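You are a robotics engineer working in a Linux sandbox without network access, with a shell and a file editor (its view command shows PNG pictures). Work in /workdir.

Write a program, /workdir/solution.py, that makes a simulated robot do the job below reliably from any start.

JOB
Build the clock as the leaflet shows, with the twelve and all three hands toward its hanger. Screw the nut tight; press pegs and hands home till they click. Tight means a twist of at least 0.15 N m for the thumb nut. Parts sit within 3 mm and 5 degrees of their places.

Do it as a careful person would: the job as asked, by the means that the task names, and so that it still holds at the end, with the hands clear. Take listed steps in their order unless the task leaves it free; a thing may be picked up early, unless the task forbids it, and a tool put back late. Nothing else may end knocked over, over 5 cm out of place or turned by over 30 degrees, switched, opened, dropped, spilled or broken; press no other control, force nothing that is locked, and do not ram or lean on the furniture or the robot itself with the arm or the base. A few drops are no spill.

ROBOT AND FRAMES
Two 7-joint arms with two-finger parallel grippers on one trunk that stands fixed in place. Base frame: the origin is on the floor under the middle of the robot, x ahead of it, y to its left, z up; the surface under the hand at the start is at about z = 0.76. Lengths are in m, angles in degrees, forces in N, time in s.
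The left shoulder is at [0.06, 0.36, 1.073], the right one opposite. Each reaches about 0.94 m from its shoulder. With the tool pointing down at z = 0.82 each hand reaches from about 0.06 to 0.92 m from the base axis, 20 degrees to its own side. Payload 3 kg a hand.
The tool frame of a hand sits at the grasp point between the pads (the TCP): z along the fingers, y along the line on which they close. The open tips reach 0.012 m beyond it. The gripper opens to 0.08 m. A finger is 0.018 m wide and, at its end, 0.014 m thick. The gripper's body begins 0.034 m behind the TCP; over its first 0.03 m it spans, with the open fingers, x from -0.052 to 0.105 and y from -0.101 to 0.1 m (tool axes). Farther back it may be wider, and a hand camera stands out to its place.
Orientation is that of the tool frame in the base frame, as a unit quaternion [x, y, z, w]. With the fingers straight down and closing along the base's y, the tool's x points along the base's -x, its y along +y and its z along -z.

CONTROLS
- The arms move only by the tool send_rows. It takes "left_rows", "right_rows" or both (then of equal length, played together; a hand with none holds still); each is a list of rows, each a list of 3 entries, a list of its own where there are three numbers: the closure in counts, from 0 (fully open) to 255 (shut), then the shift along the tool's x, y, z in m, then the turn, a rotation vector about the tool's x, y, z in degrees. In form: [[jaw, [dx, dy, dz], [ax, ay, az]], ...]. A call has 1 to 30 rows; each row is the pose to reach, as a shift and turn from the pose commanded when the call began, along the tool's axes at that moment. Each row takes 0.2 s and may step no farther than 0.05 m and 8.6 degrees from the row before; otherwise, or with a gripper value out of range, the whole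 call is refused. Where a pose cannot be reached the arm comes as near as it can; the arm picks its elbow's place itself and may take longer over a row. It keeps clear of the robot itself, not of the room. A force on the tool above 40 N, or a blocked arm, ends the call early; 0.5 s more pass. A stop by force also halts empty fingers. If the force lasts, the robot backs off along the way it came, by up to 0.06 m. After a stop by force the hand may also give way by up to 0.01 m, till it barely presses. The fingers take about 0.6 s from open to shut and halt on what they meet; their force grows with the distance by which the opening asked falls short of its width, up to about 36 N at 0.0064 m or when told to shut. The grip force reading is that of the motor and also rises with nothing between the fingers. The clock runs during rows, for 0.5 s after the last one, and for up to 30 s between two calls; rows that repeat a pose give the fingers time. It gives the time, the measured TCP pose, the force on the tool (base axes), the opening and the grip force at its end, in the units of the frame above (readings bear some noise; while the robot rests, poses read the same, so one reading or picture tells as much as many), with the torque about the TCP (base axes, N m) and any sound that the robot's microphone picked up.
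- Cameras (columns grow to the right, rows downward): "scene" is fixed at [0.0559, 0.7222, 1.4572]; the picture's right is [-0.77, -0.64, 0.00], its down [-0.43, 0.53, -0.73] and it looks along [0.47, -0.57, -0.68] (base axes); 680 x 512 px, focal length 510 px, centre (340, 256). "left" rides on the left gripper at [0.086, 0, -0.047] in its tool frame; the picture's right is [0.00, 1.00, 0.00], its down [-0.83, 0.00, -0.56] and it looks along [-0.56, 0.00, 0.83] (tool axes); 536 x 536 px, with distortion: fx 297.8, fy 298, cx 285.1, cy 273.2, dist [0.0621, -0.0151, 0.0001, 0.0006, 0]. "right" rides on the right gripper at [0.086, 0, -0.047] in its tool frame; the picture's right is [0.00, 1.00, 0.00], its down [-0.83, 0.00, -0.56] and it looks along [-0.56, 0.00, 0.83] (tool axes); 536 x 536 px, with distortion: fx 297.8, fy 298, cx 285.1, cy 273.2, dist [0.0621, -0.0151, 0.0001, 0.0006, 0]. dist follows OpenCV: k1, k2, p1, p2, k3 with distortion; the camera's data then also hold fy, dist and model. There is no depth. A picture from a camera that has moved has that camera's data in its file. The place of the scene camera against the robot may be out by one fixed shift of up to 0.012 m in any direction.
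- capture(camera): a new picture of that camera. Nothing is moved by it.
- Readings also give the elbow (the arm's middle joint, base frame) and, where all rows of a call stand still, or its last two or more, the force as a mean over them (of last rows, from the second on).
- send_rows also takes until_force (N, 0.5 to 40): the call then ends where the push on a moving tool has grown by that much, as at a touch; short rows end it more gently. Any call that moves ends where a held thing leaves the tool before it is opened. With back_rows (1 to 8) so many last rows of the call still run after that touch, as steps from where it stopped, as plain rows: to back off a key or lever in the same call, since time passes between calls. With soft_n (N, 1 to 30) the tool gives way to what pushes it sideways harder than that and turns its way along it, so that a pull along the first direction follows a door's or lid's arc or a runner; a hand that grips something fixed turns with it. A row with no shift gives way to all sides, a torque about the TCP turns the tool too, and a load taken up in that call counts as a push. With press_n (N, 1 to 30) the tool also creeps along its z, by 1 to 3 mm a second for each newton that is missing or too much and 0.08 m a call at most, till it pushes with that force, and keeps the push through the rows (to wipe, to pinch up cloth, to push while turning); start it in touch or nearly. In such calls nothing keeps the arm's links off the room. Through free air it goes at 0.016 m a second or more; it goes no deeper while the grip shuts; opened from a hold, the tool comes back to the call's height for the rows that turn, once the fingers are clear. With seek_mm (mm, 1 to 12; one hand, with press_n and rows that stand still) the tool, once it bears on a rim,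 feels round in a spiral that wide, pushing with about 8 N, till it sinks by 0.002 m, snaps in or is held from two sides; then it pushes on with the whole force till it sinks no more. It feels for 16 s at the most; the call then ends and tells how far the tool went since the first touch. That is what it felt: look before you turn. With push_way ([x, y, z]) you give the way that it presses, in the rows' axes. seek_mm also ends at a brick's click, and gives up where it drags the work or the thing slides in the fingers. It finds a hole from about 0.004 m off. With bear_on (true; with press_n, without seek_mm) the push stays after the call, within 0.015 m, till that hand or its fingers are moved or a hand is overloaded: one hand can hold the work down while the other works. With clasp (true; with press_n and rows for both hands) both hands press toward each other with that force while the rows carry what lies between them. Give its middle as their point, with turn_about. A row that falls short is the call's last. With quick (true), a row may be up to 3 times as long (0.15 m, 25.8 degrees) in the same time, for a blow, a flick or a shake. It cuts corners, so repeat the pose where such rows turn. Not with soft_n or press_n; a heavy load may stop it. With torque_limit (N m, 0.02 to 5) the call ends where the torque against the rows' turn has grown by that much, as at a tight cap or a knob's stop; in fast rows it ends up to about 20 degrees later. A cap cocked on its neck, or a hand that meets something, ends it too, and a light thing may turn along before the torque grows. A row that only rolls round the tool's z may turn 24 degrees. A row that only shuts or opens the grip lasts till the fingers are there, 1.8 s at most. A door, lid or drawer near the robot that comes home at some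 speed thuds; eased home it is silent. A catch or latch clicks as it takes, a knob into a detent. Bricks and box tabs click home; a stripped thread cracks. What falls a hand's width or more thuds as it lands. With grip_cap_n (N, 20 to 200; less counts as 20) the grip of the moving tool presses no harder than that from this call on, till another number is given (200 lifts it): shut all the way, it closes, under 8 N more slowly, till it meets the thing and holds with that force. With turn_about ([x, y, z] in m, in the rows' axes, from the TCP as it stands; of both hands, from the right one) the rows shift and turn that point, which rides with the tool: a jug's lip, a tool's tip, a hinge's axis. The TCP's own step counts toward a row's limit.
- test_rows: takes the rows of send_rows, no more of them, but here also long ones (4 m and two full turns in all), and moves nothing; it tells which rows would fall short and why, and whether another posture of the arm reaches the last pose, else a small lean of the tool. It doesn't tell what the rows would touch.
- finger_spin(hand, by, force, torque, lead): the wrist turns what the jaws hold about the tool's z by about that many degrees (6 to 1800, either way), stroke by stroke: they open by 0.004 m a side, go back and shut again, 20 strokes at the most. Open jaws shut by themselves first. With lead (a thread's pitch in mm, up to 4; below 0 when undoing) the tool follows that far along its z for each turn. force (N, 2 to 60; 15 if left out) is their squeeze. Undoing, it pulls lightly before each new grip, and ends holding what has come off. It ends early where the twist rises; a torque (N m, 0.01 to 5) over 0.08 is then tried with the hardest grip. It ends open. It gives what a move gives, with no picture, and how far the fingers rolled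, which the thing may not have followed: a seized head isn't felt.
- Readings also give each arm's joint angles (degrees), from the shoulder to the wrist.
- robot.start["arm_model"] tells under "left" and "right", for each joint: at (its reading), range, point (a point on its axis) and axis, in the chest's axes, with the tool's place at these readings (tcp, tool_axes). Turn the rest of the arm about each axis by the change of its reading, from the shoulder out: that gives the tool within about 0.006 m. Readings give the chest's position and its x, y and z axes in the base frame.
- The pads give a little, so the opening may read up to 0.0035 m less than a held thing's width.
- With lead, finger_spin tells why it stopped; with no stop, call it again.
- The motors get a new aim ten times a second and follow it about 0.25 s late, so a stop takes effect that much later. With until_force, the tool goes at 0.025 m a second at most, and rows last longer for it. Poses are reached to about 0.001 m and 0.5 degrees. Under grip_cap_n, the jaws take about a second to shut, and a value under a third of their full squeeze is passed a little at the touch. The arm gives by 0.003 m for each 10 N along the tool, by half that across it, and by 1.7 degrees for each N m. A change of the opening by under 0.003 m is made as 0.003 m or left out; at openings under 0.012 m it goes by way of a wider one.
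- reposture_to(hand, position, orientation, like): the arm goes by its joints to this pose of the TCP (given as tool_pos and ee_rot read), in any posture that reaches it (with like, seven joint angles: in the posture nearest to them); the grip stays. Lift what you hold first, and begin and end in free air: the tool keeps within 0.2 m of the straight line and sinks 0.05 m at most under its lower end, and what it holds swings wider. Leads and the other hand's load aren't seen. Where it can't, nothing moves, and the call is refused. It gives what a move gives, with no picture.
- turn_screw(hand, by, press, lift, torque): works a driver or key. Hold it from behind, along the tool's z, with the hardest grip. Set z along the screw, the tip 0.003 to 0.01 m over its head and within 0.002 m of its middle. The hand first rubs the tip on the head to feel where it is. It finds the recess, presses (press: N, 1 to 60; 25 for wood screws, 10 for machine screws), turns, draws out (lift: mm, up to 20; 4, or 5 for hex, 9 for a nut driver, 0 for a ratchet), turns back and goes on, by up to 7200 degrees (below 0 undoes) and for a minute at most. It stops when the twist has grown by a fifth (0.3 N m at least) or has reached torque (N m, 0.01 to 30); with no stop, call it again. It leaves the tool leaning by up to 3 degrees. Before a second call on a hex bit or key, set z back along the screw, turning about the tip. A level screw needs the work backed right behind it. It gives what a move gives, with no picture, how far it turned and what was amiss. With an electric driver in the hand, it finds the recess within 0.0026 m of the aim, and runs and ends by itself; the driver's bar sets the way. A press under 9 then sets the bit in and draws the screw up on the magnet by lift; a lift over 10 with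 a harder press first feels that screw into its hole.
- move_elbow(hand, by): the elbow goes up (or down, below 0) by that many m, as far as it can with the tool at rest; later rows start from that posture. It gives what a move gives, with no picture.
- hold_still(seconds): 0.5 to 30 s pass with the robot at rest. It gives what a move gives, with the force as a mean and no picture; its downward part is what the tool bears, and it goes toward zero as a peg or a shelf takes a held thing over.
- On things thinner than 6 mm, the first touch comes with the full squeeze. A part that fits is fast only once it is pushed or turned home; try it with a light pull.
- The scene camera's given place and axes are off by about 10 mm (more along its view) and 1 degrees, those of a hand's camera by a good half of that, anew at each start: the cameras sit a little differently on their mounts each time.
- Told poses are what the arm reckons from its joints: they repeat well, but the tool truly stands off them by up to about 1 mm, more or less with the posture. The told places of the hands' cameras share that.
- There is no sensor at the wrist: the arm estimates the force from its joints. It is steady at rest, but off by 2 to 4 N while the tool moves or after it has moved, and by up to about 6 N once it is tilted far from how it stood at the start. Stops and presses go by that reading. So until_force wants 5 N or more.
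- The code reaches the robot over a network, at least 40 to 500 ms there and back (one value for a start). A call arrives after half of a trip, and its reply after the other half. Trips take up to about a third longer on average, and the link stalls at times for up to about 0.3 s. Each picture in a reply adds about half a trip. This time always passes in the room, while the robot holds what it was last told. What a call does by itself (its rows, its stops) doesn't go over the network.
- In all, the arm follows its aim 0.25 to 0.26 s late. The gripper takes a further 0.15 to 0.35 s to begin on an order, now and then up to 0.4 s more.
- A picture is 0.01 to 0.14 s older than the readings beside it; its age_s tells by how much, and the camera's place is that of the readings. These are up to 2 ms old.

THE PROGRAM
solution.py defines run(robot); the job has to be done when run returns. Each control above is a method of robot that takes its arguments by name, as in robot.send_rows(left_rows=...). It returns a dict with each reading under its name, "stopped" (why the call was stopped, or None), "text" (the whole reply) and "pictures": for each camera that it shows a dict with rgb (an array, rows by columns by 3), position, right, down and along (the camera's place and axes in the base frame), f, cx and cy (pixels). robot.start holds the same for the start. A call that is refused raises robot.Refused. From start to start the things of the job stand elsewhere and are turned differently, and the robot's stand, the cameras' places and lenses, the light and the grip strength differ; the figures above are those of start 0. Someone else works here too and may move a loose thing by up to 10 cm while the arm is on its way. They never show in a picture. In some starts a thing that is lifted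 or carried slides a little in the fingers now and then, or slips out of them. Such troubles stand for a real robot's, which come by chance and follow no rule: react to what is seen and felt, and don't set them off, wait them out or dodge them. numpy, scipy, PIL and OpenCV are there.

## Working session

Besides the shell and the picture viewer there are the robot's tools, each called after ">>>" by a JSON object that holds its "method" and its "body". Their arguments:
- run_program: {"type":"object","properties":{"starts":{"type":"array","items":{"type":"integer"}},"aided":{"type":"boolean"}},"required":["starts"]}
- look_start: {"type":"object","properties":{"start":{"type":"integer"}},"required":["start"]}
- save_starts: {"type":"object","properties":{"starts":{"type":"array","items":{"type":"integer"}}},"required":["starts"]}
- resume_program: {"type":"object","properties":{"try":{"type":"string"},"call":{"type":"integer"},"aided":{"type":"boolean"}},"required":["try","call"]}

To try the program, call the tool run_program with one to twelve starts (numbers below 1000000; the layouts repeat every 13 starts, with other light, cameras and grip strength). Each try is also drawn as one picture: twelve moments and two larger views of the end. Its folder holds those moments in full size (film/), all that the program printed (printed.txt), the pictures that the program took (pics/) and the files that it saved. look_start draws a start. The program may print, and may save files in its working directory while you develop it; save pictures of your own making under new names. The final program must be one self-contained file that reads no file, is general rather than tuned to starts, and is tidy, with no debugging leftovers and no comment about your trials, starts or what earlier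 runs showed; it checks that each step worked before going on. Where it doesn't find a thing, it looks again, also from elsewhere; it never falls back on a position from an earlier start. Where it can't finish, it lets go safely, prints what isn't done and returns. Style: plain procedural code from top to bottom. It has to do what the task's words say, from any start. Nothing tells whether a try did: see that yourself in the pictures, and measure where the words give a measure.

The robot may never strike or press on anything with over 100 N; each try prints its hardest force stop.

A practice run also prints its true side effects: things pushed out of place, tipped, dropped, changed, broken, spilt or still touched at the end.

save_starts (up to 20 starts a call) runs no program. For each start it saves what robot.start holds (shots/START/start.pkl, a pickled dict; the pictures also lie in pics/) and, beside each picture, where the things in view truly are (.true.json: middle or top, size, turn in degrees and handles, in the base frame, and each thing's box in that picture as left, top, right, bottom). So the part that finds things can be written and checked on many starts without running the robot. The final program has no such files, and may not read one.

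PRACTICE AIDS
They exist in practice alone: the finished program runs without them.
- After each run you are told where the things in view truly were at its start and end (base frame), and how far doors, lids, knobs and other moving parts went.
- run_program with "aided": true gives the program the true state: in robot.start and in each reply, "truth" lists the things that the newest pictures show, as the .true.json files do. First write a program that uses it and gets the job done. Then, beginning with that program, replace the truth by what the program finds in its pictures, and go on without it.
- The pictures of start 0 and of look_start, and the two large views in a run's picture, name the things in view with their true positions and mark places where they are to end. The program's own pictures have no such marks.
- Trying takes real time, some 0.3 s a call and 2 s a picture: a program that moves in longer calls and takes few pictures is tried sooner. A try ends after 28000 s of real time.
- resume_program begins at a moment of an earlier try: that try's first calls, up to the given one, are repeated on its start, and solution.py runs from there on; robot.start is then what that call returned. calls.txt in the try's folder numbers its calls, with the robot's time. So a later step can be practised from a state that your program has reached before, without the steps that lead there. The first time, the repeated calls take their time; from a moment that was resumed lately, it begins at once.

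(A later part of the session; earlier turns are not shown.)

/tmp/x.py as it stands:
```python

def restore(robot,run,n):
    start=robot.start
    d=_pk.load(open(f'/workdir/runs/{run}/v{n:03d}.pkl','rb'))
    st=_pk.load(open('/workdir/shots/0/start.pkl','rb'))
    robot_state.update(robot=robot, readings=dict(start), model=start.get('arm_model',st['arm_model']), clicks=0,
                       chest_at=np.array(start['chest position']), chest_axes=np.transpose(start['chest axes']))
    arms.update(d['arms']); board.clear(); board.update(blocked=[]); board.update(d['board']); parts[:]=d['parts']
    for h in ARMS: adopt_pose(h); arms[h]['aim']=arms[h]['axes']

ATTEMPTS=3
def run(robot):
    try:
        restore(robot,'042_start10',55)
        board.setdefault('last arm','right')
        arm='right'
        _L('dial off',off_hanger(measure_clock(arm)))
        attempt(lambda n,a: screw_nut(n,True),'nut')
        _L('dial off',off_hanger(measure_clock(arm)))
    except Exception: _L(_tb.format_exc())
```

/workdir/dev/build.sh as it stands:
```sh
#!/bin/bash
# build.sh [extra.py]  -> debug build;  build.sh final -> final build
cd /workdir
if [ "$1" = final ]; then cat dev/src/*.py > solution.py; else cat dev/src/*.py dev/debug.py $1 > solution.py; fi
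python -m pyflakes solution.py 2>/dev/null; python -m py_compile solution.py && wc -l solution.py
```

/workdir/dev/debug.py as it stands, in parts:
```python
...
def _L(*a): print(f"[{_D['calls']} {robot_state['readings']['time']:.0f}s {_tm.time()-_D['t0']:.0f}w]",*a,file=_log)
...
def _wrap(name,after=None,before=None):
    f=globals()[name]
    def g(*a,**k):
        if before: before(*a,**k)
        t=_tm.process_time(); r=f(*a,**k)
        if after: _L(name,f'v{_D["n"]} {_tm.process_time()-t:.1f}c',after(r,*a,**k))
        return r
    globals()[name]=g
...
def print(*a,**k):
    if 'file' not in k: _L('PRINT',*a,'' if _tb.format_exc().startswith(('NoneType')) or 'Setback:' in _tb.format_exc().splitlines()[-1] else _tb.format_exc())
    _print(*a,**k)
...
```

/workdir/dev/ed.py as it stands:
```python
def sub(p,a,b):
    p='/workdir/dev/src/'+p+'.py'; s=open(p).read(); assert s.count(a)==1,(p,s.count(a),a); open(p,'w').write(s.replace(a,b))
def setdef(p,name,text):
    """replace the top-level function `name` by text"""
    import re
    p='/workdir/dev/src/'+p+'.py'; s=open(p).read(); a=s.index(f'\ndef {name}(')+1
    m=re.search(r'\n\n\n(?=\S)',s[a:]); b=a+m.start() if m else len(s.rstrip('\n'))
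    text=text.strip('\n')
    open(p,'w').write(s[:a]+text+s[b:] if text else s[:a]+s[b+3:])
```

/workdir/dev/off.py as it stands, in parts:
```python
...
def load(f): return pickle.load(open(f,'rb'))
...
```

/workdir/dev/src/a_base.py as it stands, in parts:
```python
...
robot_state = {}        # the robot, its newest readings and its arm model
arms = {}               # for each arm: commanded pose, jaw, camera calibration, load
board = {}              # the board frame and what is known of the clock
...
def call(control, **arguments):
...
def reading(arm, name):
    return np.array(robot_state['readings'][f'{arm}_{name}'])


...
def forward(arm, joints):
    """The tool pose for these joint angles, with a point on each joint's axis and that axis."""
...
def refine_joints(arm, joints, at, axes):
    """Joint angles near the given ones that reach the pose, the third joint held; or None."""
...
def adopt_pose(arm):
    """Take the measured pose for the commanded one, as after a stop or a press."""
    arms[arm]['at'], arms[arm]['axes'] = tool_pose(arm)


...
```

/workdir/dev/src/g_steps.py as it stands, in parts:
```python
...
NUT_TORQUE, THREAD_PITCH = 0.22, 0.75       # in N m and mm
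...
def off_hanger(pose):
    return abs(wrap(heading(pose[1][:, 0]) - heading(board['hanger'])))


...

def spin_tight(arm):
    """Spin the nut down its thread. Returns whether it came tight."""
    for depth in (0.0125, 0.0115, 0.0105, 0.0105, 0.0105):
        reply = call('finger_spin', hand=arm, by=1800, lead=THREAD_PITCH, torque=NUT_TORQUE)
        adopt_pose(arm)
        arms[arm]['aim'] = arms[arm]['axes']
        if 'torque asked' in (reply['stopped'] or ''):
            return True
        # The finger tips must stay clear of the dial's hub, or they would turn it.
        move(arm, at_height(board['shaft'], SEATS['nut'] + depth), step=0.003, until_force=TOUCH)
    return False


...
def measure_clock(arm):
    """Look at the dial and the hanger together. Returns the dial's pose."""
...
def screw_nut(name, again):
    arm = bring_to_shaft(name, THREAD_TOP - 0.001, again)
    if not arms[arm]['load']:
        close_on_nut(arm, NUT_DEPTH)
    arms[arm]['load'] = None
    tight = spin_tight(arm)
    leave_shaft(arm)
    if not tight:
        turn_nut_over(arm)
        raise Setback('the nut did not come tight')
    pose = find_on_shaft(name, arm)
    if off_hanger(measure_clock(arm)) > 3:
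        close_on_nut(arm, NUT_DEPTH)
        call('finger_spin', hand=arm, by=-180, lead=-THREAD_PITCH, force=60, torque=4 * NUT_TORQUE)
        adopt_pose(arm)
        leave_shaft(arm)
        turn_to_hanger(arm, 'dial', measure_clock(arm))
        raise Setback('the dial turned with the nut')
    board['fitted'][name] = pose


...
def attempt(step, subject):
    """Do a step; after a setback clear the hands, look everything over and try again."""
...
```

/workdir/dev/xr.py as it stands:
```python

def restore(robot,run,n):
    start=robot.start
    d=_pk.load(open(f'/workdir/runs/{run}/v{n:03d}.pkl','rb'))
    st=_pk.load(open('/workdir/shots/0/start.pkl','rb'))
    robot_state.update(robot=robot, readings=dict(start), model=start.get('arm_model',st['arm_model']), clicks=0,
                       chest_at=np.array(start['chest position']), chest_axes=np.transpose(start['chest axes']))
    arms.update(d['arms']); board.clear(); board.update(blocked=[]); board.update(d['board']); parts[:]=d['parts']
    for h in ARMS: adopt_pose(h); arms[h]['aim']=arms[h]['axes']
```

```bash
cd /workdir/runs/043_start10; cut -c1-260 log.txt | grep -v "^      " | head -70
```

```text
[2 451s 551w] locate_hanger v1 0.0c True -0.19
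[2 451s 551w] measure_clock v1 0.1c dial b[-61.1, 223.7, 42.4] up1.00 hd-6.2 err[0.1, -0.2, 0.4] true yaw-6 tilt0 hanger-0.2 shaft[0.5191 0.0488 0.769 ]
[2 451s 551w] dial off 6.016749602599248
[6 454s 557w] seen_on_shaft v3 0.0c nut b[-61.2, 224.0, 56.2] up1.00 hd-46.0 err[-0.0, -1.0, 3.2] true yaw25 tilt0
[10 457s 561w] seen_on_shaft v5 0.0c nut b[-61.2, 224.1, 56.5] up1.00 hd-52.0 err[0.0, -0.9, 3.5] true yaw25 tilt0
[16 478s 604w]     finger_spin right {} [0.5191, 0.0493, 0.833] F [-1.1, -0.9, 0.5] gap 0.041 ['fingers rolled: 30.0', 'strokes: 2', 'stopped: the twist at the wrist rose to the torque asked for']
[22 483s 609w] seen_on_shaft v8 0.0c nut b[-60.4, 224.9, 57.3] up1.00 hd22.3 err[-1.2, -0.1, 4.3] true yaw24 tilt0
[24 485s 612w] locate_hanger v9 0.0c True -0.83
[24 485s 612w] measure_clock v9 0.1c dial b[-59.5, 224.6, 42.7] up1.00 hd-6.9 err[-0.4, -0.3, 0.7] true yaw-7 tilt0 hanger-0.8 shaft[0.5206 0.0497 0.769 ]
[28 488s 618w] seen_on_shaft v11 0.0c nut b[-59.7, 225.2, 56.4] up1.00 hd31.0 err[-0.5, 0.2, 3.4] true yaw24 tilt0
[34 506s 670w]     finger_spin right {} [0.5206, 0.0495, 0.8327] F [-3.1, 0.0, 0.1] gap 0.0403 ['fingers rolled: -180.0', 'strokes: 2']
[36 510s 681w] PRINT Setback: the right hand has no room to look. 
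[40 539s 728w] step_aside v12 0.2c right False
[40 539s 729w] step_aside v12 0.2c right False
[40 539s 729w] step_aside v12 0.2c right False
[40 539s 729w] step_aside v12 0.2c right False
[40 539s 729w] step_aside v12 0.2c right False
[40 539s 730w] step_aside v12 0.2c right False
[41 544s 736w]     reposture_to right {} [0.4591, -0.531, 1.0095] F [0.9, 0.1, -0.4] gap 0.0802 ['stopped (right hand): the force on the tool passed its limit at 40 N (the readings are from after the stop); the commanded pose is now the measured one']
[41 544s 736w] PRINT Setback: the right arm did not get where it was sent. 
[48 553s 750w] step_aside v15 0.0c right True
[52 558s 767w] list_parts v17 10.9c 
[56 572s 783w] seen_on_shaft v19 0.0c nut b[-59.6, 223.8, 55.9] up1.00 hd136.3 err[-0.5, -0.1, 1.9] true yaw-163 tilt0
[60 575s 787w] seen_on_shaft v21 0.0c nut b[-59.7, 224.1, 56.4] up1.00 hd108.7 err[-0.5, 0.1, 2.4] true yaw-163 tilt0
[66 609s 878w]     finger_spin right {} [0.5206, 0.0498, 0.8325] F [-0.3, 1.3, 0.0] gap 0.0407 ['fingers rolled: 145.0', 'strokes: 4', 'stopped: the twist at the wrist rose to the torque asked for']
[72 613s 886w] seen_on_shaft v24 0.0c nut b[-59.5, 224.7, 55.6] up1.00 hd-95.7 err[-0.4, -0.3, 2.6] true yaw25 tilt0
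[73 617s 889w] step_aside v24 0.0c left True
[75 619s 892w] locate_hanger v25 0.0c True -0.54
[75 619s 892w] measure_clock v25 0.2c dial b[-59.3, 224.2, 42.4] up1.00 hd-6.5 err[-0.1, -0.8, 0.4] true yaw-6 tilt0 hanger-0.5 shaft[0.5209 0.0492 0.769 ]
[79 622s 898w] seen_on_shaft v27 0.0c nut b[-59.7, 224.7, 56.3] up1.00 hd-75.8 err[-0.5, -0.3, 3.3] true yaw25 tilt0
[85 640s 949w]     finger_spin right {} [0.5206, 0.0495, 0.8325] F [-0.1, -0.5, 0.0] gap 0.0395 ['fingers rolled: -180.0', 'strokes: 2']
[87 643s 957w] PRINT Setback: the right hand has no room to look. 
[87 643s 957w] attempt v28 44.0c ==== <lambda> nut False
[87 643s 962w] Traceback (most recent call last):
  File "solution.py", line 2530, in run
    _L('dial off',off_hanger(measure_clock(arm)))
  File "solution.py", line 2470, in g
    t=_tm.process_time(); r=f(*a,**k)
  File "solution.py", line 2164, in measure_clock
    view = look_at(arm, board['face'] + 0.03 * board['hanger'], distance, pitch)
  File "solution.py", line 879, in look_at
    raise Setback(f'the {arm} hand has no room to look')
<run_path>.Setback: the right hand has no room to look
```

View /workdir/runs/043_start10/film.png

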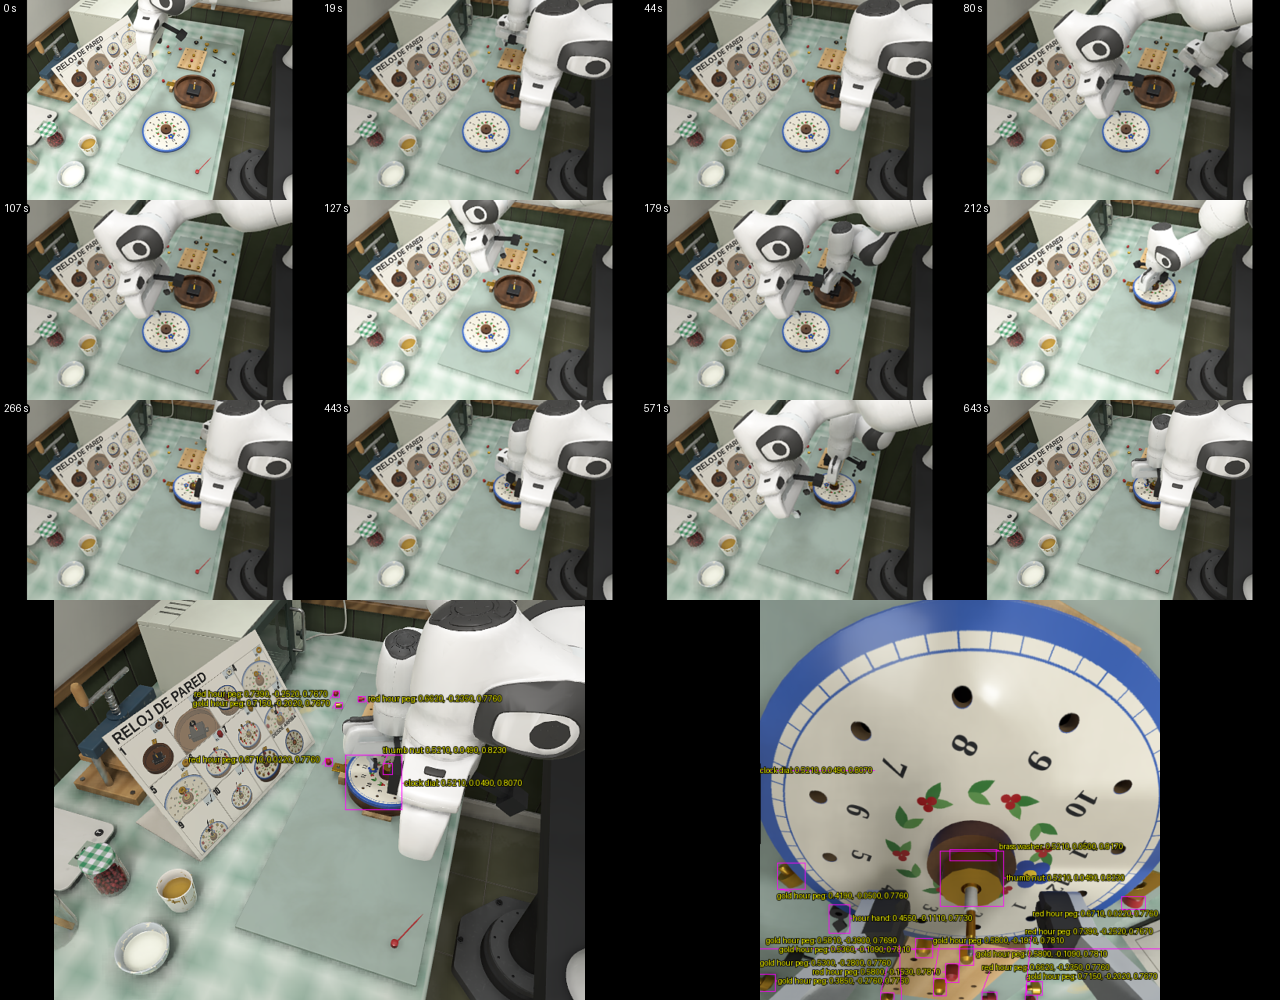

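```bash
cd /workdir/dev; sed -n 95,341p src/d_room.py; sed -n 1,40p src/e_find.py
```

```text
def room_to_furniture(points, radii=0):
    """The least distance from the wall, the back of the table and the leaflet's sloping stand."""
    local = to_board(points)
    x, y, z = local.T
    wall, shelf = outline_distance(local, [WALL, SHELF]).T
    leaflet = np.max([0.085 - y, 0.81 * (0.15 - x) + 0.58 * (z - TABLE_TOP), z - 0.27], axis=0)
    return np.min(np.min([wall - 0.02, np.maximum(shelf, z - 0.3), leaflet], axis=0) - radii)


def ground_height(point):
    solids = np.array(supports())
    under = outline_distance(to_board(point), solids) < 0
    return solids[under, 5].max(initial=TABLE_TOP)


def rays_to_height(eye, points, height):
    """Where the lines of sight through these points come down to a height over the mat."""
    drop = np.maximum(height_of(eye) - height_of(points), 1e-6)
    return eye + (points - eye) * ((height_of(eye) - height) / drop)[..., None]


def on_hanger(eye, points):
    """Which lines of sight end on the brass hanger."""
    on_plate, on_dial = (level(rays_to_height(eye, points, top) - board['shaft']) for top in (HANGER_TOP, DIAL_FACE))
    along, aside = on_plate @ board['hanger'], on_plate @ np.cross(Z, board['hanger'])
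    covered = ('face' in board) & (norm(on_dial, axis=-1) < DIAL_RADIUS - 0.001)
    return (np.abs(along - 0.11) < 0.022) & (np.abs(aside) < 0.015) & ~covered


def hidden(eye, points, centre, colour):
    """Which lines of sight tell nothing about a part at `centre`."""
    screens = [post(board['shaft'], 0.093, CASE_RIM, 0)] + supports()[2:]
    blocked = np.zeros(points.shape[:-1], bool)
    for solid in screens:
        if solid[5] > height_of(centre) and outline_distance(to_board(centre), [solid])[0] > -0.003:
            on_top = to_board(rays_to_height(eye, points, solid[5]))
            blocked |= outline_distance(on_top, [solid])[..., 0] < 0
    if colour == 'gold':
        blocked |= on_hanger(eye, points)
    if colour == 'black':
        blocked |= outline_distance(to_board(rays_to_height(eye, points, TABLE_TOP)), [TABLE])[..., 0] > 0.002
    return blocked


def gripper_points(opening):
    """Points all over the gripper, in the tool frame."""
    inner = opening / 2
    finger = np.r_[grid_points(np.linspace(-0.009, 0.009, 5), inner + np.linspace(0, 0.014, 4), [0.012]),
                   grid_points([-0.009, 0, 0.009], [inner, inner + 0.015], [0.004, -0.004]),
                   grid_points([-0.011, 0, 0.011], [inner + 0.012, inner + 0.022], [-0.016]),
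                   grid_points([-0.012, 0, 0.012], [inner + 0.03], [-0.028])]
    return np.r_[finger, finger * [1, -1, 1],
                 grid_points(np.linspace(-0.032, 0.032, 5), np.linspace(-0.101, 0.101, 13), [-0.034]),
                 grid_points([-0.032, 0.032], [-0.101, 0.101], [-0.09]),
                 grid_points([-0.052], np.linspace(-0.04, 0.04, 5), [-0.06, -0.095]),
                 grid_points([0.07, 0.088, 0.105], [-0.016, 0, 0.016], [-0.03])]


def carried_points(arm):
    """Points on the gripper as it stands and on its load, in the tool frame."""
    points = gripper_points(max(float(reading(arm, 'finger_gap')), 0.02))
    load = arms[arm]['load']
    if load:
        outline = np.concatenate(KINDS[load['kind']]['shape'])
        points = np.r_[points, outline @ load['axes'].T + load['at']]
    return points


def arm_balls(arm, joints):
    """Middles and radii of balls that fill the arm from the shoulder to the fingers."""
    at, axes, points, _ = forward(arm, joints)
    flange = at - 0.2 * axes[:, 2]
    links = np.r_[np.linspace(points[0], points[2], 4), np.linspace(points[3], points[4], 6), [flange]]
    hand = np.array([[0, 0, -0.13], [0, -0.065, -0.07], [0, 0, -0.07], [0, 0.065, -0.07],
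                     [0.086, 0, -0.047], [0, 0, -0.01]])
    return (np.r_[links, hand @ axes.T + at],
            np.r_[[0.08] * 6, [0.07] * 5, 0.055, 0.045, 0.05, 0.045, 0.025, 0.03])


def room_for_links(arm, joints):
    middles, radii = arm_balls(arm, joints)
    return room_to_furniture(middles[:12], radii[:12]) if 'at' in board else 1


def room_between(arm, joints, other_joints):
    (mine, my_radii), (its, its_radii) = arm_balls(arm, joints), arm_balls(OTHER[arm], other_joints)
    return np.min(norm(mine[:, None] - its, axis=2) - my_radii[:, None] - its_radii)


# ---------------------------------------------------------------- long moves

def posture_for(arm, at, axes, swings=(0, -25, 25)):
    """A posture for the pose that keeps the arm's links off the furniture, or None."""
    for swing in swings:
        joints = solve_joints(arm, at, axes, swing)
        if joints is not None and room_for_links(arm, joints) > 0:
            return joints
    return None


def joint_path(stops):
    path = [stops[0]]
    for start, end in zip(stops, stops[1:]):
        path += list(np.linspace(start, end, 3 + int(np.abs(end - start).max() / 5))[1:])
    return path


def keeps_room(rooms, wanted):
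    """Whether a path has the wanted room all along, or about as much as its ends have."""
    return min(rooms) > min(wanted, rooms[0] - 0.002, rooms[-1] - 0.002)


def clear_of_things(arm, path):
    points = carried_points(arm)
    solids = obstacles() if 'at' in board else None
    rooms = []
    for joints in path:
        at, axes, _, _ = forward(arm, joints)
        placed = points @ axes.T + at
        if solids is None:
            rooms.append(placed[:, 2].min() - 0.95)
        else:
            rooms.append(min(clearances(placed, solids).min(), room_to_furniture(placed),
                             room_for_links(arm, joints)))
    return keeps_room(rooms, 0.018)


def clear_of_arm(arm, path, other_joints, wanted=0.05):
    rooms = [room_between(arm, joints, other_joints) for joints in path]
    return min(rooms) > min(wanted, rooms[0] - 0.002)


def routes(arm, goal):
    """Lists of postures that lead to the goal clear of all things, the shortest first."""
    start = reading(arm, 'joint angles')

    def raised(joints, rise):
        at, axes, _, _ = forward(arm, joints)
        inward = -0.4 * rise * unit(level(at - forward(arm, joints)[2][0])) * (joints[3] < 100)
        return refine_joints(arm, joints, at + rise * Z + inward, axes)

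    options = [[]]
    for rise in (0.05, 0.12, 0.25):
        above_start, above_goal = raised(start, rise), raised(goal, rise)
        options += [[above_goal], [above_start], [above_start, above_goal]]
    rest = rest_postures(arm)[0]
    options += [[rest], [raised(start, 0.05), rest, raised(goal, 0.05)]]
    for stops in options:
        if all(within_range(arm, stop, 1) for stop in stops):
            path = joint_path([start, *stops, goal])
            if clear_of_things(arm, path):
                yield [*stops, goal], path


def check_load(reply):
    """Raise a setback if a part has left the fingers of either hand."""
    for arm in ARMS:
        load = arms[arm]['load']
        if load and ('left the tool' in (reply['stopped'] or '')
                     or reading(arm, 'finger_gap') < min(load['width'] - 0.0035, 0.7 * load['width'])):
            arms[arm]['load'] = None
            raise Setback(f'the {load["kind"]} slipped out of the fingers')


def follow(arm, stops):
    """Go from posture to posture. A way that the robot refuses is tried in shorter pieces."""
    for joints in stops:
        at, axes, _, _ = forward(arm, joints)
        try:
            reply = call('reposture_to', hand=arm, position=at.tolist(), like=joints.tolist(),
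                         orientation=Rotation.from_matrix(axes).as_quat().tolist())
        except Setback:
            start = reading(arm, 'joint angles')
            if np.abs(joints - start).max() > 12:
                follow(arm, [(start + joints) / 2, joints])
                continue
            reply = move(arm, at, axes, step=0.02)
        adopt_pose(arm)
        arms[arm]['aim'] = arms[arm]['axes']
        check_load(reply)
        if reply['stopped'] or norm(arms[arm]['at'] - at) > 0.01:
            raise Setback(f'the {arm} arm did not get where it was sent')


def rest_postures(arm):
    spots = ([0.42, 0.36, 1.06], [0.42, 0.39, 1.22], [0.36, 0.39, 1.42], [0.3, 0.62, 1.2])
    return [solve_joints(arm, spot * np.array([1, SIDE[arm], 1]), attitude(0)) for spot in spots]


def step_aside(arm, goal):
    """Move an arm to a resting posture, if there is a way past the other one."""
    for stops, path in routes(arm, goal):
        if clear_of_arm(arm, path, reading(OTHER[arm], 'joint angles')):
            follow(arm, stops)
            return True
    return False


def make_room(arm, path, wanted):
    """See to it that the other arm is clear of this arm's path. Returns whether it is."""
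    other = OTHER[arm]
    if clear_of_arm(arm, path, reading(other, 'joint angles'), wanted):
        return True
    nearest = rest_postures(other)[0]
    return any(clear_of_arm(arm, path, rest, wanted)
               and (step_aside(other, rest) or step_aside(other, nearest) and step_aside(other, rest))
               for rest in rest_postures(other))


def go_if_free(arm, joints, axes, company=False):
    """Go through free air to a posture. The other arm makes room, unless its company is wanted."""
    for wanted in (0.01,) if company else (0.05, 0.025):
        for stops, path in routes(arm, joints):
            if (clear_of_arm(arm, path, reading(OTHER[arm], 'joint angles'), wanted) if company
                    else make_room(arm, path, wanted)):
                follow(arm, stops)
                arms[arm]['aim'] = axes
                return True
    board['blocked'].append((arm, forward(arm, joints)[0]))
    return False


def travel(arm, joints, axes, company=False):
    if not go_if_free(arm, joints, axes, company):
        raise Setback(f'there is no free way for the {arm} arm')


def reach_in(arm, at):
    """A guarded move along the tool's axis. Returns by how much it falls short.

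    The force readings are rough, so a stop counts only if it comes again.
    """
    for _ in range(3):
        stopped = move(arm, at, step=0.005, until_force=TOUCH)['stopped']
        missing = (at - arms[arm]['at']) @ arms[arm]['aim'][:, 2] if stopped else 0
        if missing < 0.003:
            break
    return missing


def carry(arm, at, **limits):
    """A straight move that must end with the load still in the fingers."""
    reply = move(arm, at, **limits)
    check_load(reply)
    return reply


# ---------------------------------------------------------------- finding the board

def view_pose(target, distance, yaw, pitch):
    """The tool pose from which the hand camera looks at a point."""
    axes = attitude(yaw, pitch)
    return target - axes @ (distance * np.array([-0.56, 0, 0.83]) + CAMERA_AT), axes


def look_from(arm, poses, furniture=0.008):
    """Take a picture from the first of these poses that is free and in reach; None if none is."""
    points = carried_points(arm)
    for at, axes in poses:
        placed = points @ axes.T + at
        if 'at' in board and (clearances(placed, obstacles()).min() < 0.008 or room_to_furniture(placed) < furniture):
            continue
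        joints = posture_for(arm, at, axes)
        if joints is not None and go_if_free(arm, joints, axes):
            return look(arm)
    return None


def nearest_arm(point):
    return 'right' if to_board(point)[1] < 0.2 else 'left'


def look_at(arm, target, distance, pitch):
    """Take a picture of a point, turning the hand no more than it must."""
    present = heading(-arms[arm]['aim'][:, 0])
    view = look_from(arm, [view_pose(target, distance + more, present + extra, pitch)
                           for more in (0, 0.04) for extra in (0, 45, -45, 90, -90, 180)])
    if not view:
        raise Setback(f'the {arm} hand has no room to look')
    return view


def balance_white(views, points):
    """Scale a camera's colours so that the mat, seen at these points, is grey."""
    state = arms[views[0]['arm']]
```

```bash
cd /workdir/runs/043_start10; python - <<'E'
import pickle,numpy as np,glob
np.set_printoptions(suppress=True,precision=3,linewidth=200)
for n in (9,10,11,12,13,14,15,27,28):
    d=pickle.load(open(f'v{n:03d}.pkl','rb'))
    print(n,d['call'],d['arm'],d['joints'],d['arms']['right']['at'],d['arms']['left']['at'])
st=pickle.load(open('/workdir/shots/0/start.pkl','rb'))
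print(st['arm_model']['right']['range'])
E
sed -n 215,275p calls.txt; ls
```

```text
9 24 right {'right': array([39.1, 44. ,  0. , 67.4,  2. , 93.5,  4.8]), 'left': array([  0.1, -33.3,   0. , 152.5,  -0.2,  60.5,   0.2])} [0.567 0.061 0.955] [0.419 0.36  1.06 ]
10 26 right {'right': array([ 41.6,  25.3,   0. , 112.4,   0.3,  42.4,   7.8]), 'left': array([  0.1, -33.3,   0. , 152.5,  -0.2,  60.5,   0.2])} [0.52  0.05  0.887] [0.419 0.36  1.06 ]
11 28 right {'right': array([41. , 29.9,  0.1, 99.9,  0. , 50.1,  6.9]), 'left': array([  0.1, -33.3,   0. , 152.6,  -0.2,  60.5,   0.3])} [0.562 0.077 0.917] [0.419 0.36  1.06 ]
12 31 right {'right': array([ 41.9,  25.6,  -0.4, 112.9,   0.3,  41.1,  11.5]), 'left': array([  0.1, -33.3,   0. , 152.5,  -0.2,  60.5,   0.2])} [0.521 0.049 0.883] [0.419 0.36  1.06 ]
13 43 right {'right': array([ -1.4,  14.7,   0.1, 105. ,  -0.7,  90.2,  -1. ]), 'left': array([  0.1, -33.3,   0. , 152.5,  -0.2,  60.5,   0.2])} [ 0.567 -0.374  1.015] [0.419 0.36  1.06 ]
14 45 right {'right': array([14.5, 18.5,  0.8, 99.8,  7.1, 90.9, 13.6]), 'left': array([  0.1, -33.3,   0. , 152.6,  -0.2,  60.5,   0.3])} [ 0.567 -0.195  1.015] [0.419 0.36  1.06 ]
15 47 right {'right': array([29. , 32.6,  1.4, 78.6, 13.8, 95.1, 28.3]), 'left': array([  0.1, -33.3,   0. , 152.6,  -0.2,  60.5,   0.3])} [ 0.568 -0.005  1.015] [0.419 0.36  1.06 ]
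27 79 right {'right': array([ 42.6,  29.4,   1.1, 100.6,  -0.8,  50.2, -24.6]), 'left': array([  0.8, -32.9,  -0.7, 152.2,  -0.5,  60.9,   0.5])} [0.539 0.096 0.917] [0.42 0.36 1.06]
28 82 right {'right': array([ 39.8,  25.7,   2. , 112.7,  -1.5,  41.6, -32.2]), 'left': array([  0.8, -32.9,  -0.7, 152.2,  -0.5,  60.9,   0.5])} [0.52  0.049 0.883] [0.42 0.36 1.06]
[[-164.0, 164.0], [-99.0, 99.0], [-164.0, 164.0], [6.0, 174.0], [-164.0, 164.0], [-33.0, 179.0], [-209.0, 119.0]]
215 490.7 s reposture_to
216 490.8 s capture
217 491.6 s send_rows
218 494.9 s send_rows
219 505.7 s finger_spin
220 506.9 s send_rows
221 509.9 s send_rows
222 517.0 s send_rows
223 517.8 s send_rows
224 519.0 s send_rows
225 538.8 s send_rows
226 543.7 s reposture_to
227 546.8 s reposture_to
228 546.9 s capture
229 548.2 s reposture_to
230 548.3 s capture
231 550.0 s reposture_to
232 550.3 s capture
233 553.3 s reposture_to
234 555.7 s reposture_to
235 555.8 s capture
236 557.9 s reposture_to
237 558.0 s capture
238 571.4 s reposture_to
239 571.5 s capture
240 572.5 s send_rows
241 572.6 s capture
242 573.8 s reposture_to
243 573.9 s capture
244 575.0 s send_rows
245 575.1 s capture
246 576.9 s send_rows
247 578.0 s reposture_to
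248 578.1 s capture
249 578.9 s send_rows
250 582.1 s send_rows
251 608.8 s finger_spin
252 609.8 s send_rows
253 611.0 s send_rows
254 612.2 s reposture_to
255 612.4 s capture
256 613.4 s send_rows
257 613.8 s capture
258 616.9 s reposture_to
259 618.6 s reposture_to
260 618.8 s capture
261 620.9 s reposture_to
262 621.0 s capture
263 622.0 s send_rows
264 622.2 s capture
265 623.5 s send_rows
266 624.6 s reposture_to
267 624.7 s capture
268 625.6 s send_rows
269 628.8 s send_rows
270 639.6 s finger_spin
271 640.6 s send_rows
272 642.6 s send_rows
calls.txt
film
film.png
log.txt
pics
printed.txt
solution.py
v001.pkl
v002.pkl
v003.pkl
v004.pkl
v005.pkl
v006.pkl
v007.pkl
v008.pkl
v009.pkl
v010.pkl
v011.pkl
v012.pkl
v013.pkl
v014.pkl
v015.pkl
v016.pkl
v017.pkl
v018.pkl
v019.pkl
v020.pkl
v021.pkl
v022.pkl
v023.pkl
v024.pkl
v025.pkl
v026.pkl
v027.pkl
v028.pkl
```

```bash
cd /workdir/dev; python - <<'E'
from ed import *
sub('g_steps','''def spin_tight(arm):
    """Spin the nut down its thread. Returns whether it came tight."""
    for depth in (0.0125, 0.0115, 0.0105, 0.0105, 0.0105):
        reply = call('finger_spin', hand=arm, by=1800, lead=THREAD_PITCH, torque=NUT_TORQUE)
        adopt_pose(arm)
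        arms[arm]['aim'] = arms[arm]['axes']
        if 'torque asked' in (reply['stopped'] or ''):
            return True
''','''def spin_nut(arm, degrees, **limits):
    """Turn the nut along its thread. Returns why the turning stopped, if it did."""
    reply = call('finger_spin', hand=arm, by=degrees, lead=float(np.sign(degrees)) * THREAD_PITCH, **limits)
    adopt_pose(arm)
    arms[arm]['aim'] = arms[arm]['axes']
    return reply['stopped'] or ''


def spin_tight(arm):
    """Spin the nut down its thread. Returns whether it came tight."""
    for depth in (0.0125, 0.0115, 0.0105, 0.0105, 0.0105):
        if 'torque asked' in spin_nut(arm, 1800, torque=NUT_TORQUE):
            return True
''')
sub('g_steps','''        call('finger_spin', hand=arm, by=-180, lead=-THREAD_PITCH, force=60, torque=4 * NUT_TORQUE)
        adopt_pose(arm)
''','''        spin_nut(arm, -180, force=60, torque=4 * NUT_TORQUE)
''')
sub('d_room','''        return refine_joints(arm, joints, at + rise * Z + inward, axes)
''','''        return refine_joints(arm, np.clip(joints, low + 2, high - 2), at + rise * Z + inward, axes)
''') if 0 else None
sub('d_room','''    start = reading(arm, 'joint angles')

    def raised(joints, rise):
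        at, axes, _, _ = forward(arm, joints)
''','''    start = reading(arm, 'joint angles')
    low, high = np.transpose(robot_state['model'][arm]['range'])

    def raised(joints, rise):
        joints = np.clip(joints, low + 5, high - 5)
        at, axes, _, _ = forward(arm, joints)
''')
E
cat > x11.py <<'E'

ATTEMPTS=3
_wrap('spin_nut',lambda r,a,*b,**k:f"{r} {reading(a,'joint angles')}")
_wrap('leave_shaft',lambda r,a:f"{reading(a,'joint angles')}")
def run(robot):
    try:
        restore(robot,'042_start10',55)
        board.setdefault('last arm','right')
        arm='right'
        _L('dial off',off_hanger(measure_clock(arm)))
        attempt(lambda n,a: screw_nut(n,True),'nut')
        _L('dial off',off_hanger(measure_clock(arm)))
    except Exception: _L(_tb.format_exc())
E
cat xr.py x11.py > /tmp/x.py; ./build.sh /tmp/x.py; awk 'length>120' src/*.py
```

```text
2539 solution.py
```

>>> {"method": "resume_program", "body": {"try": "042_start10", "call": 185, "aided": true}}

```text
start 10: the program ran to its end; ended at 605 s after 86 calls; force stops 0; side effects: none; picture: runs/044_start10/film.png
truly, at the start (base frame, m): rubber washer middle [0.595, -0.32, 0.779], turned -90.0 degrees; clock dial middle [0.575, 0.285, 0.778], turned 50.0 degrees; brass washer middle [0.535, -0.32, 0.779], turned -90.0 degrees; thumb nut middle [0.48, -0.28, 0.773], turned -75.0 degrees; gold hour peg middle [0.536, -0.109, 0.781], turned -90.0 degrees; gold hour peg middle [0.715, -0.202, 0.767], turned 22.0 degrees; red hour peg middle [0.58, -0.153, 0.781], turned -90.0 degrees; gold hour peg middle [0.383, -0.279, 0.776], turned -29.0 degrees; gold hour peg middle [0.534, -0.28, 0.776], turned 87.0 degrees; red hour peg middle [0.664, -0.239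, 0.776], turned 21.0 degrees; gold hour peg middle [0.58, -0.197, 0.781], turned -90.0 degrees; gold hour peg middle [0.359, -0.064, 0.767], turned -114.0 degrees; red hour peg middle [0.674, 0.024, 0.776], turned 134.0 degrees; gold hour peg middle [0.581, -0.39, 0.769], turned -93.0 degrees; gold hour peg middle [0.58, -0.109, 0.781], turned -90.0 degrees; red hour peg middle [0.739, -0.252, 0.767], turned 86.0 degrees
truly, at the end (base frame, m): clock dial middle [0.52, 0.049, 0.807], turned -89.0 degrees; thumb nut middle [0.52, 0.05, 0.822], turned -64.0 degrees; gold hour peg middle [0.536, -0.109, 0.781], turned -90.0 degrees; red hour peg middle [0.58, -0.153, 0.781], turned -90.0 degrees; gold hour peg middle [0.419, -0.05, 0.776], turned -143.0 degrees; red hour peg middle [0.671, 0.022, 0.776], turned -143.0 degrees; gold hour peg middle [0.58, -0.109, 0.781], turned -90.0 degrees; hour hand middle [0.455, -0.111, 0.773], turned 180.0 degrees; second hand middle [0.403, 0.378, 0.774], turned 153.0 degrees; clock case middle [0.539, 0.05, 0.81], turned -90.0 degrees; clock work board middle [0.535, 0.05, 0.777], turned -90.0 degrees; clock leaflet middle [0.871, 0.137, 0.893], turned -104.0 degrees
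truly, parts that move: drying box door turns from 0 (shut) to 110 (open) degrees: 0 at the start, 0 to 0 on the way, 0 at the end; drying box knob turns from -35 (shut) to 35 (open) degrees: -35 at the start, -35 to -35 on the way, -35 at the end
Setback: the dial turned with the nut.
```

```bash
cd /workdir/runs/044_start10; cut -c1-260 log.txt | grep -v "^      " | head -70
```

```text
[2 451s 2w] locate_hanger v1 0.0c True -0.22
[2 451s 2w] measure_clock v1 0.1c dial b[-60.9, 224.0, 42.1] up1.00 hd-6.2 err[0.3, 0.0, 0.1] true yaw-6 tilt0 hanger-0.2 shaft[0.5193 0.049  0.769 ]
[2 451s 2w] dial off 5.994124441843752
[6 454s 8w] seen_on_shaft v3 0.0c nut b[-61.3, 224.5, 55.5] up1.00 hd-57.7 err[-0.1, -0.4, 2.5] true yaw25 tilt0
[10 457s 13w] seen_on_shaft v5 0.0c nut b[-61.0, 224.3, 55.9] up1.00 hd-51.1 err[0.1, -0.7, 2.9] true yaw25 tilt0
[16 476s 48w]     finger_spin right {} [0.5191, 0.0489, 0.8324] F [-0.4, 0.5, 0.1] gap 0.0407 ['fingers rolled: 2.0', 'strokes: 2', 'stopped: the twist at the wrist rose to the torque asked for']
[16 476s 48w] spin_nut v6 0.0c the twist at the wrist rose to the torque asked for [ 40.9  31.2   0.8 112.4  -0.8  36.7 -24.7]
[18 479s 51w] leave_shaft v6 0.0c [ 40.5  25.3   1.3 112.5  -0.9  42.5 -24.7]
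[22 481s 55w] seen_on_shaft v8 0.0c nut b[-60.9, 224.2, 56.9] up1.00 hd-69.7 err[-0.7, -0.8, 3.9] true yaw24 tilt0
[24 483s 58w] locate_hanger v9 0.0c True -0.52
[24 483s 58w] measure_clock v9 0.1c dial b[-60.4, 223.6, 42.1] up1.00 hd-6.5 err[-0.2, -1.4, 0.1] true yaw-6 tilt0 hanger-0.5 shaft[0.5198 0.0486 0.769 ]
[28 486s 63w] seen_on_shaft v11 0.0c nut b[-60.4, 224.2, 56.8] up1.00 hd-54.6 err[-0.3, -0.8, 3.8] true yaw24 tilt0
[34 504s 110w]     finger_spin right {} [0.5202, 0.0502, 0.8335] F [-0.8, -1.4, 0.8] gap 0.0403 ['fingers rolled: -180.0', 'strokes: 2']
[34 504s 110w] spin_nut v12 0.0c  [   7.    38.1   36.2  110.8  -33.4   41.8 -177.1]
[36 506s 113w] leave_shaft v12 0.0c [   3.8   32.6   40.5  111.3  -29.    46.5 -179.7]
[39 514s 122w] locate_hanger v13 0.0c True 0.78
[39 514s 122w] measure_clock v13 0.3c dial b[-60.4, 224.0, 42.4] up1.00 hd-5.5 err[-0.2, 0.0, 0.4] true yaw-5 tilt0 hanger0.8 shaft[0.5198 0.049  0.769 ]
[48 527s 143w] leave_shaft v14 0.0c [ 62.8  27.3 -22.2 112.1  14.1  43.7 101.2]
[48 527s 143w] turn_to_hanger v14 0.1c right None
[48 527s 143w] PRINT Setback: the dial turned with the nut. 
[57 539s 159w] step_aside v17 0.0c right True
[61 544s 176w] list_parts v19 11.0c 
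[65 559s 191w] seen_on_shaft v21 0.0c nut b[-60.4, 224.0, 55.7] up1.00 hd171.7 err[-0.3, 0.0, 1.7] true yaw-163 tilt0
[69 562s 196w] seen_on_shaft v23 0.0c nut b[-60.2, 223.7, 56.0] up1.00 hd-85.5 err[-0.1, -0.2, 2.0] true yaw-163 tilt0
[75 595s 283w]     finger_spin right {} [0.5202, 0.0497, 0.8324] F [-1.7, 0.2, 0.5] gap 0.0407 ['fingers rolled: 145.0', 'strokes: 4', 'stopped: the twist at the wrist rose to the torque asked for']
[75 595s 283w] spin_nut v24 0.0c the twist at the wrist rose to the torque asked for [ 30.5  32.   11.4 112.  -10.3  37.4 -22. ]
[77 597s 286w] leave_shaft v24 0.0c [ 29.4  26.   12.9 112.3  -8.5  43.  -23.1]
[81 600s 291w] seen_on_shaft v26 0.0c nut b[-60.2, 224.1, 56.5] up1.00 hd-60.9 err[-0.1, -0.8, 3.5] true yaw26 tilt0
[82 602s 294w] step_aside v26 0.0c left True
[84 604s 297w] locate_hanger v27 0.0c True 0.17
[84 604s 297w] measure_clock v27 0.2c dial b[-60.4, 223.7, 42.3] up1.00 hd0.8 err[-0.2, -0.3, 0.3] true yaw1 tilt0 hanger0.2 shaft[0.5198 0.0487 0.769 ]
[84 604s 297w] attempt v27 12.9c ==== <lambda> nut True
[86 605s 299w] locate_hanger v28 0.0c True 0.18
[86 605s 299w] measure_clock v28 0.1c dial b[-60.2, 223.6, 42.3] up1.00 hd0.8 err[-0.0, -0.4, 0.3] true yaw1 tilt0 hanger0.2 shaft[0.52   0.0486 0.769 ]
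[86 605s 299w] dial off 0.5698594489787752
```

```bash
cd /workdir/dev; ./build.sh; cat lg.sh
```

```text
2517 solution.py
#!/bin/bash
# lg.sh run from_call to_call [width] [exclude-regex]
awk -v a=$2 -v b=$3 '/^\[[0-9]+ /{n=substr($1,2)+0; if(n>=a&&n<=b)print}' /workdir/runs/$1/log.txt | sed -E 's/^\[([0-9]+) [0-9]+s [0-9]+w\]/\1/; s/ [0-9.]+c / /; s/ +/ /g; s/, /,/g; s/; the commanded pose now.*//; s/stopped in row ([0-9]+) \([a-z]+ hand\): the force on the tool changed by as much as was asked/TOUCH r\1/; s/send_rows //; s/.until_force.: /uf/' | grep -Ev "${5:-^$}" | cut -c1-${4:-150}
```

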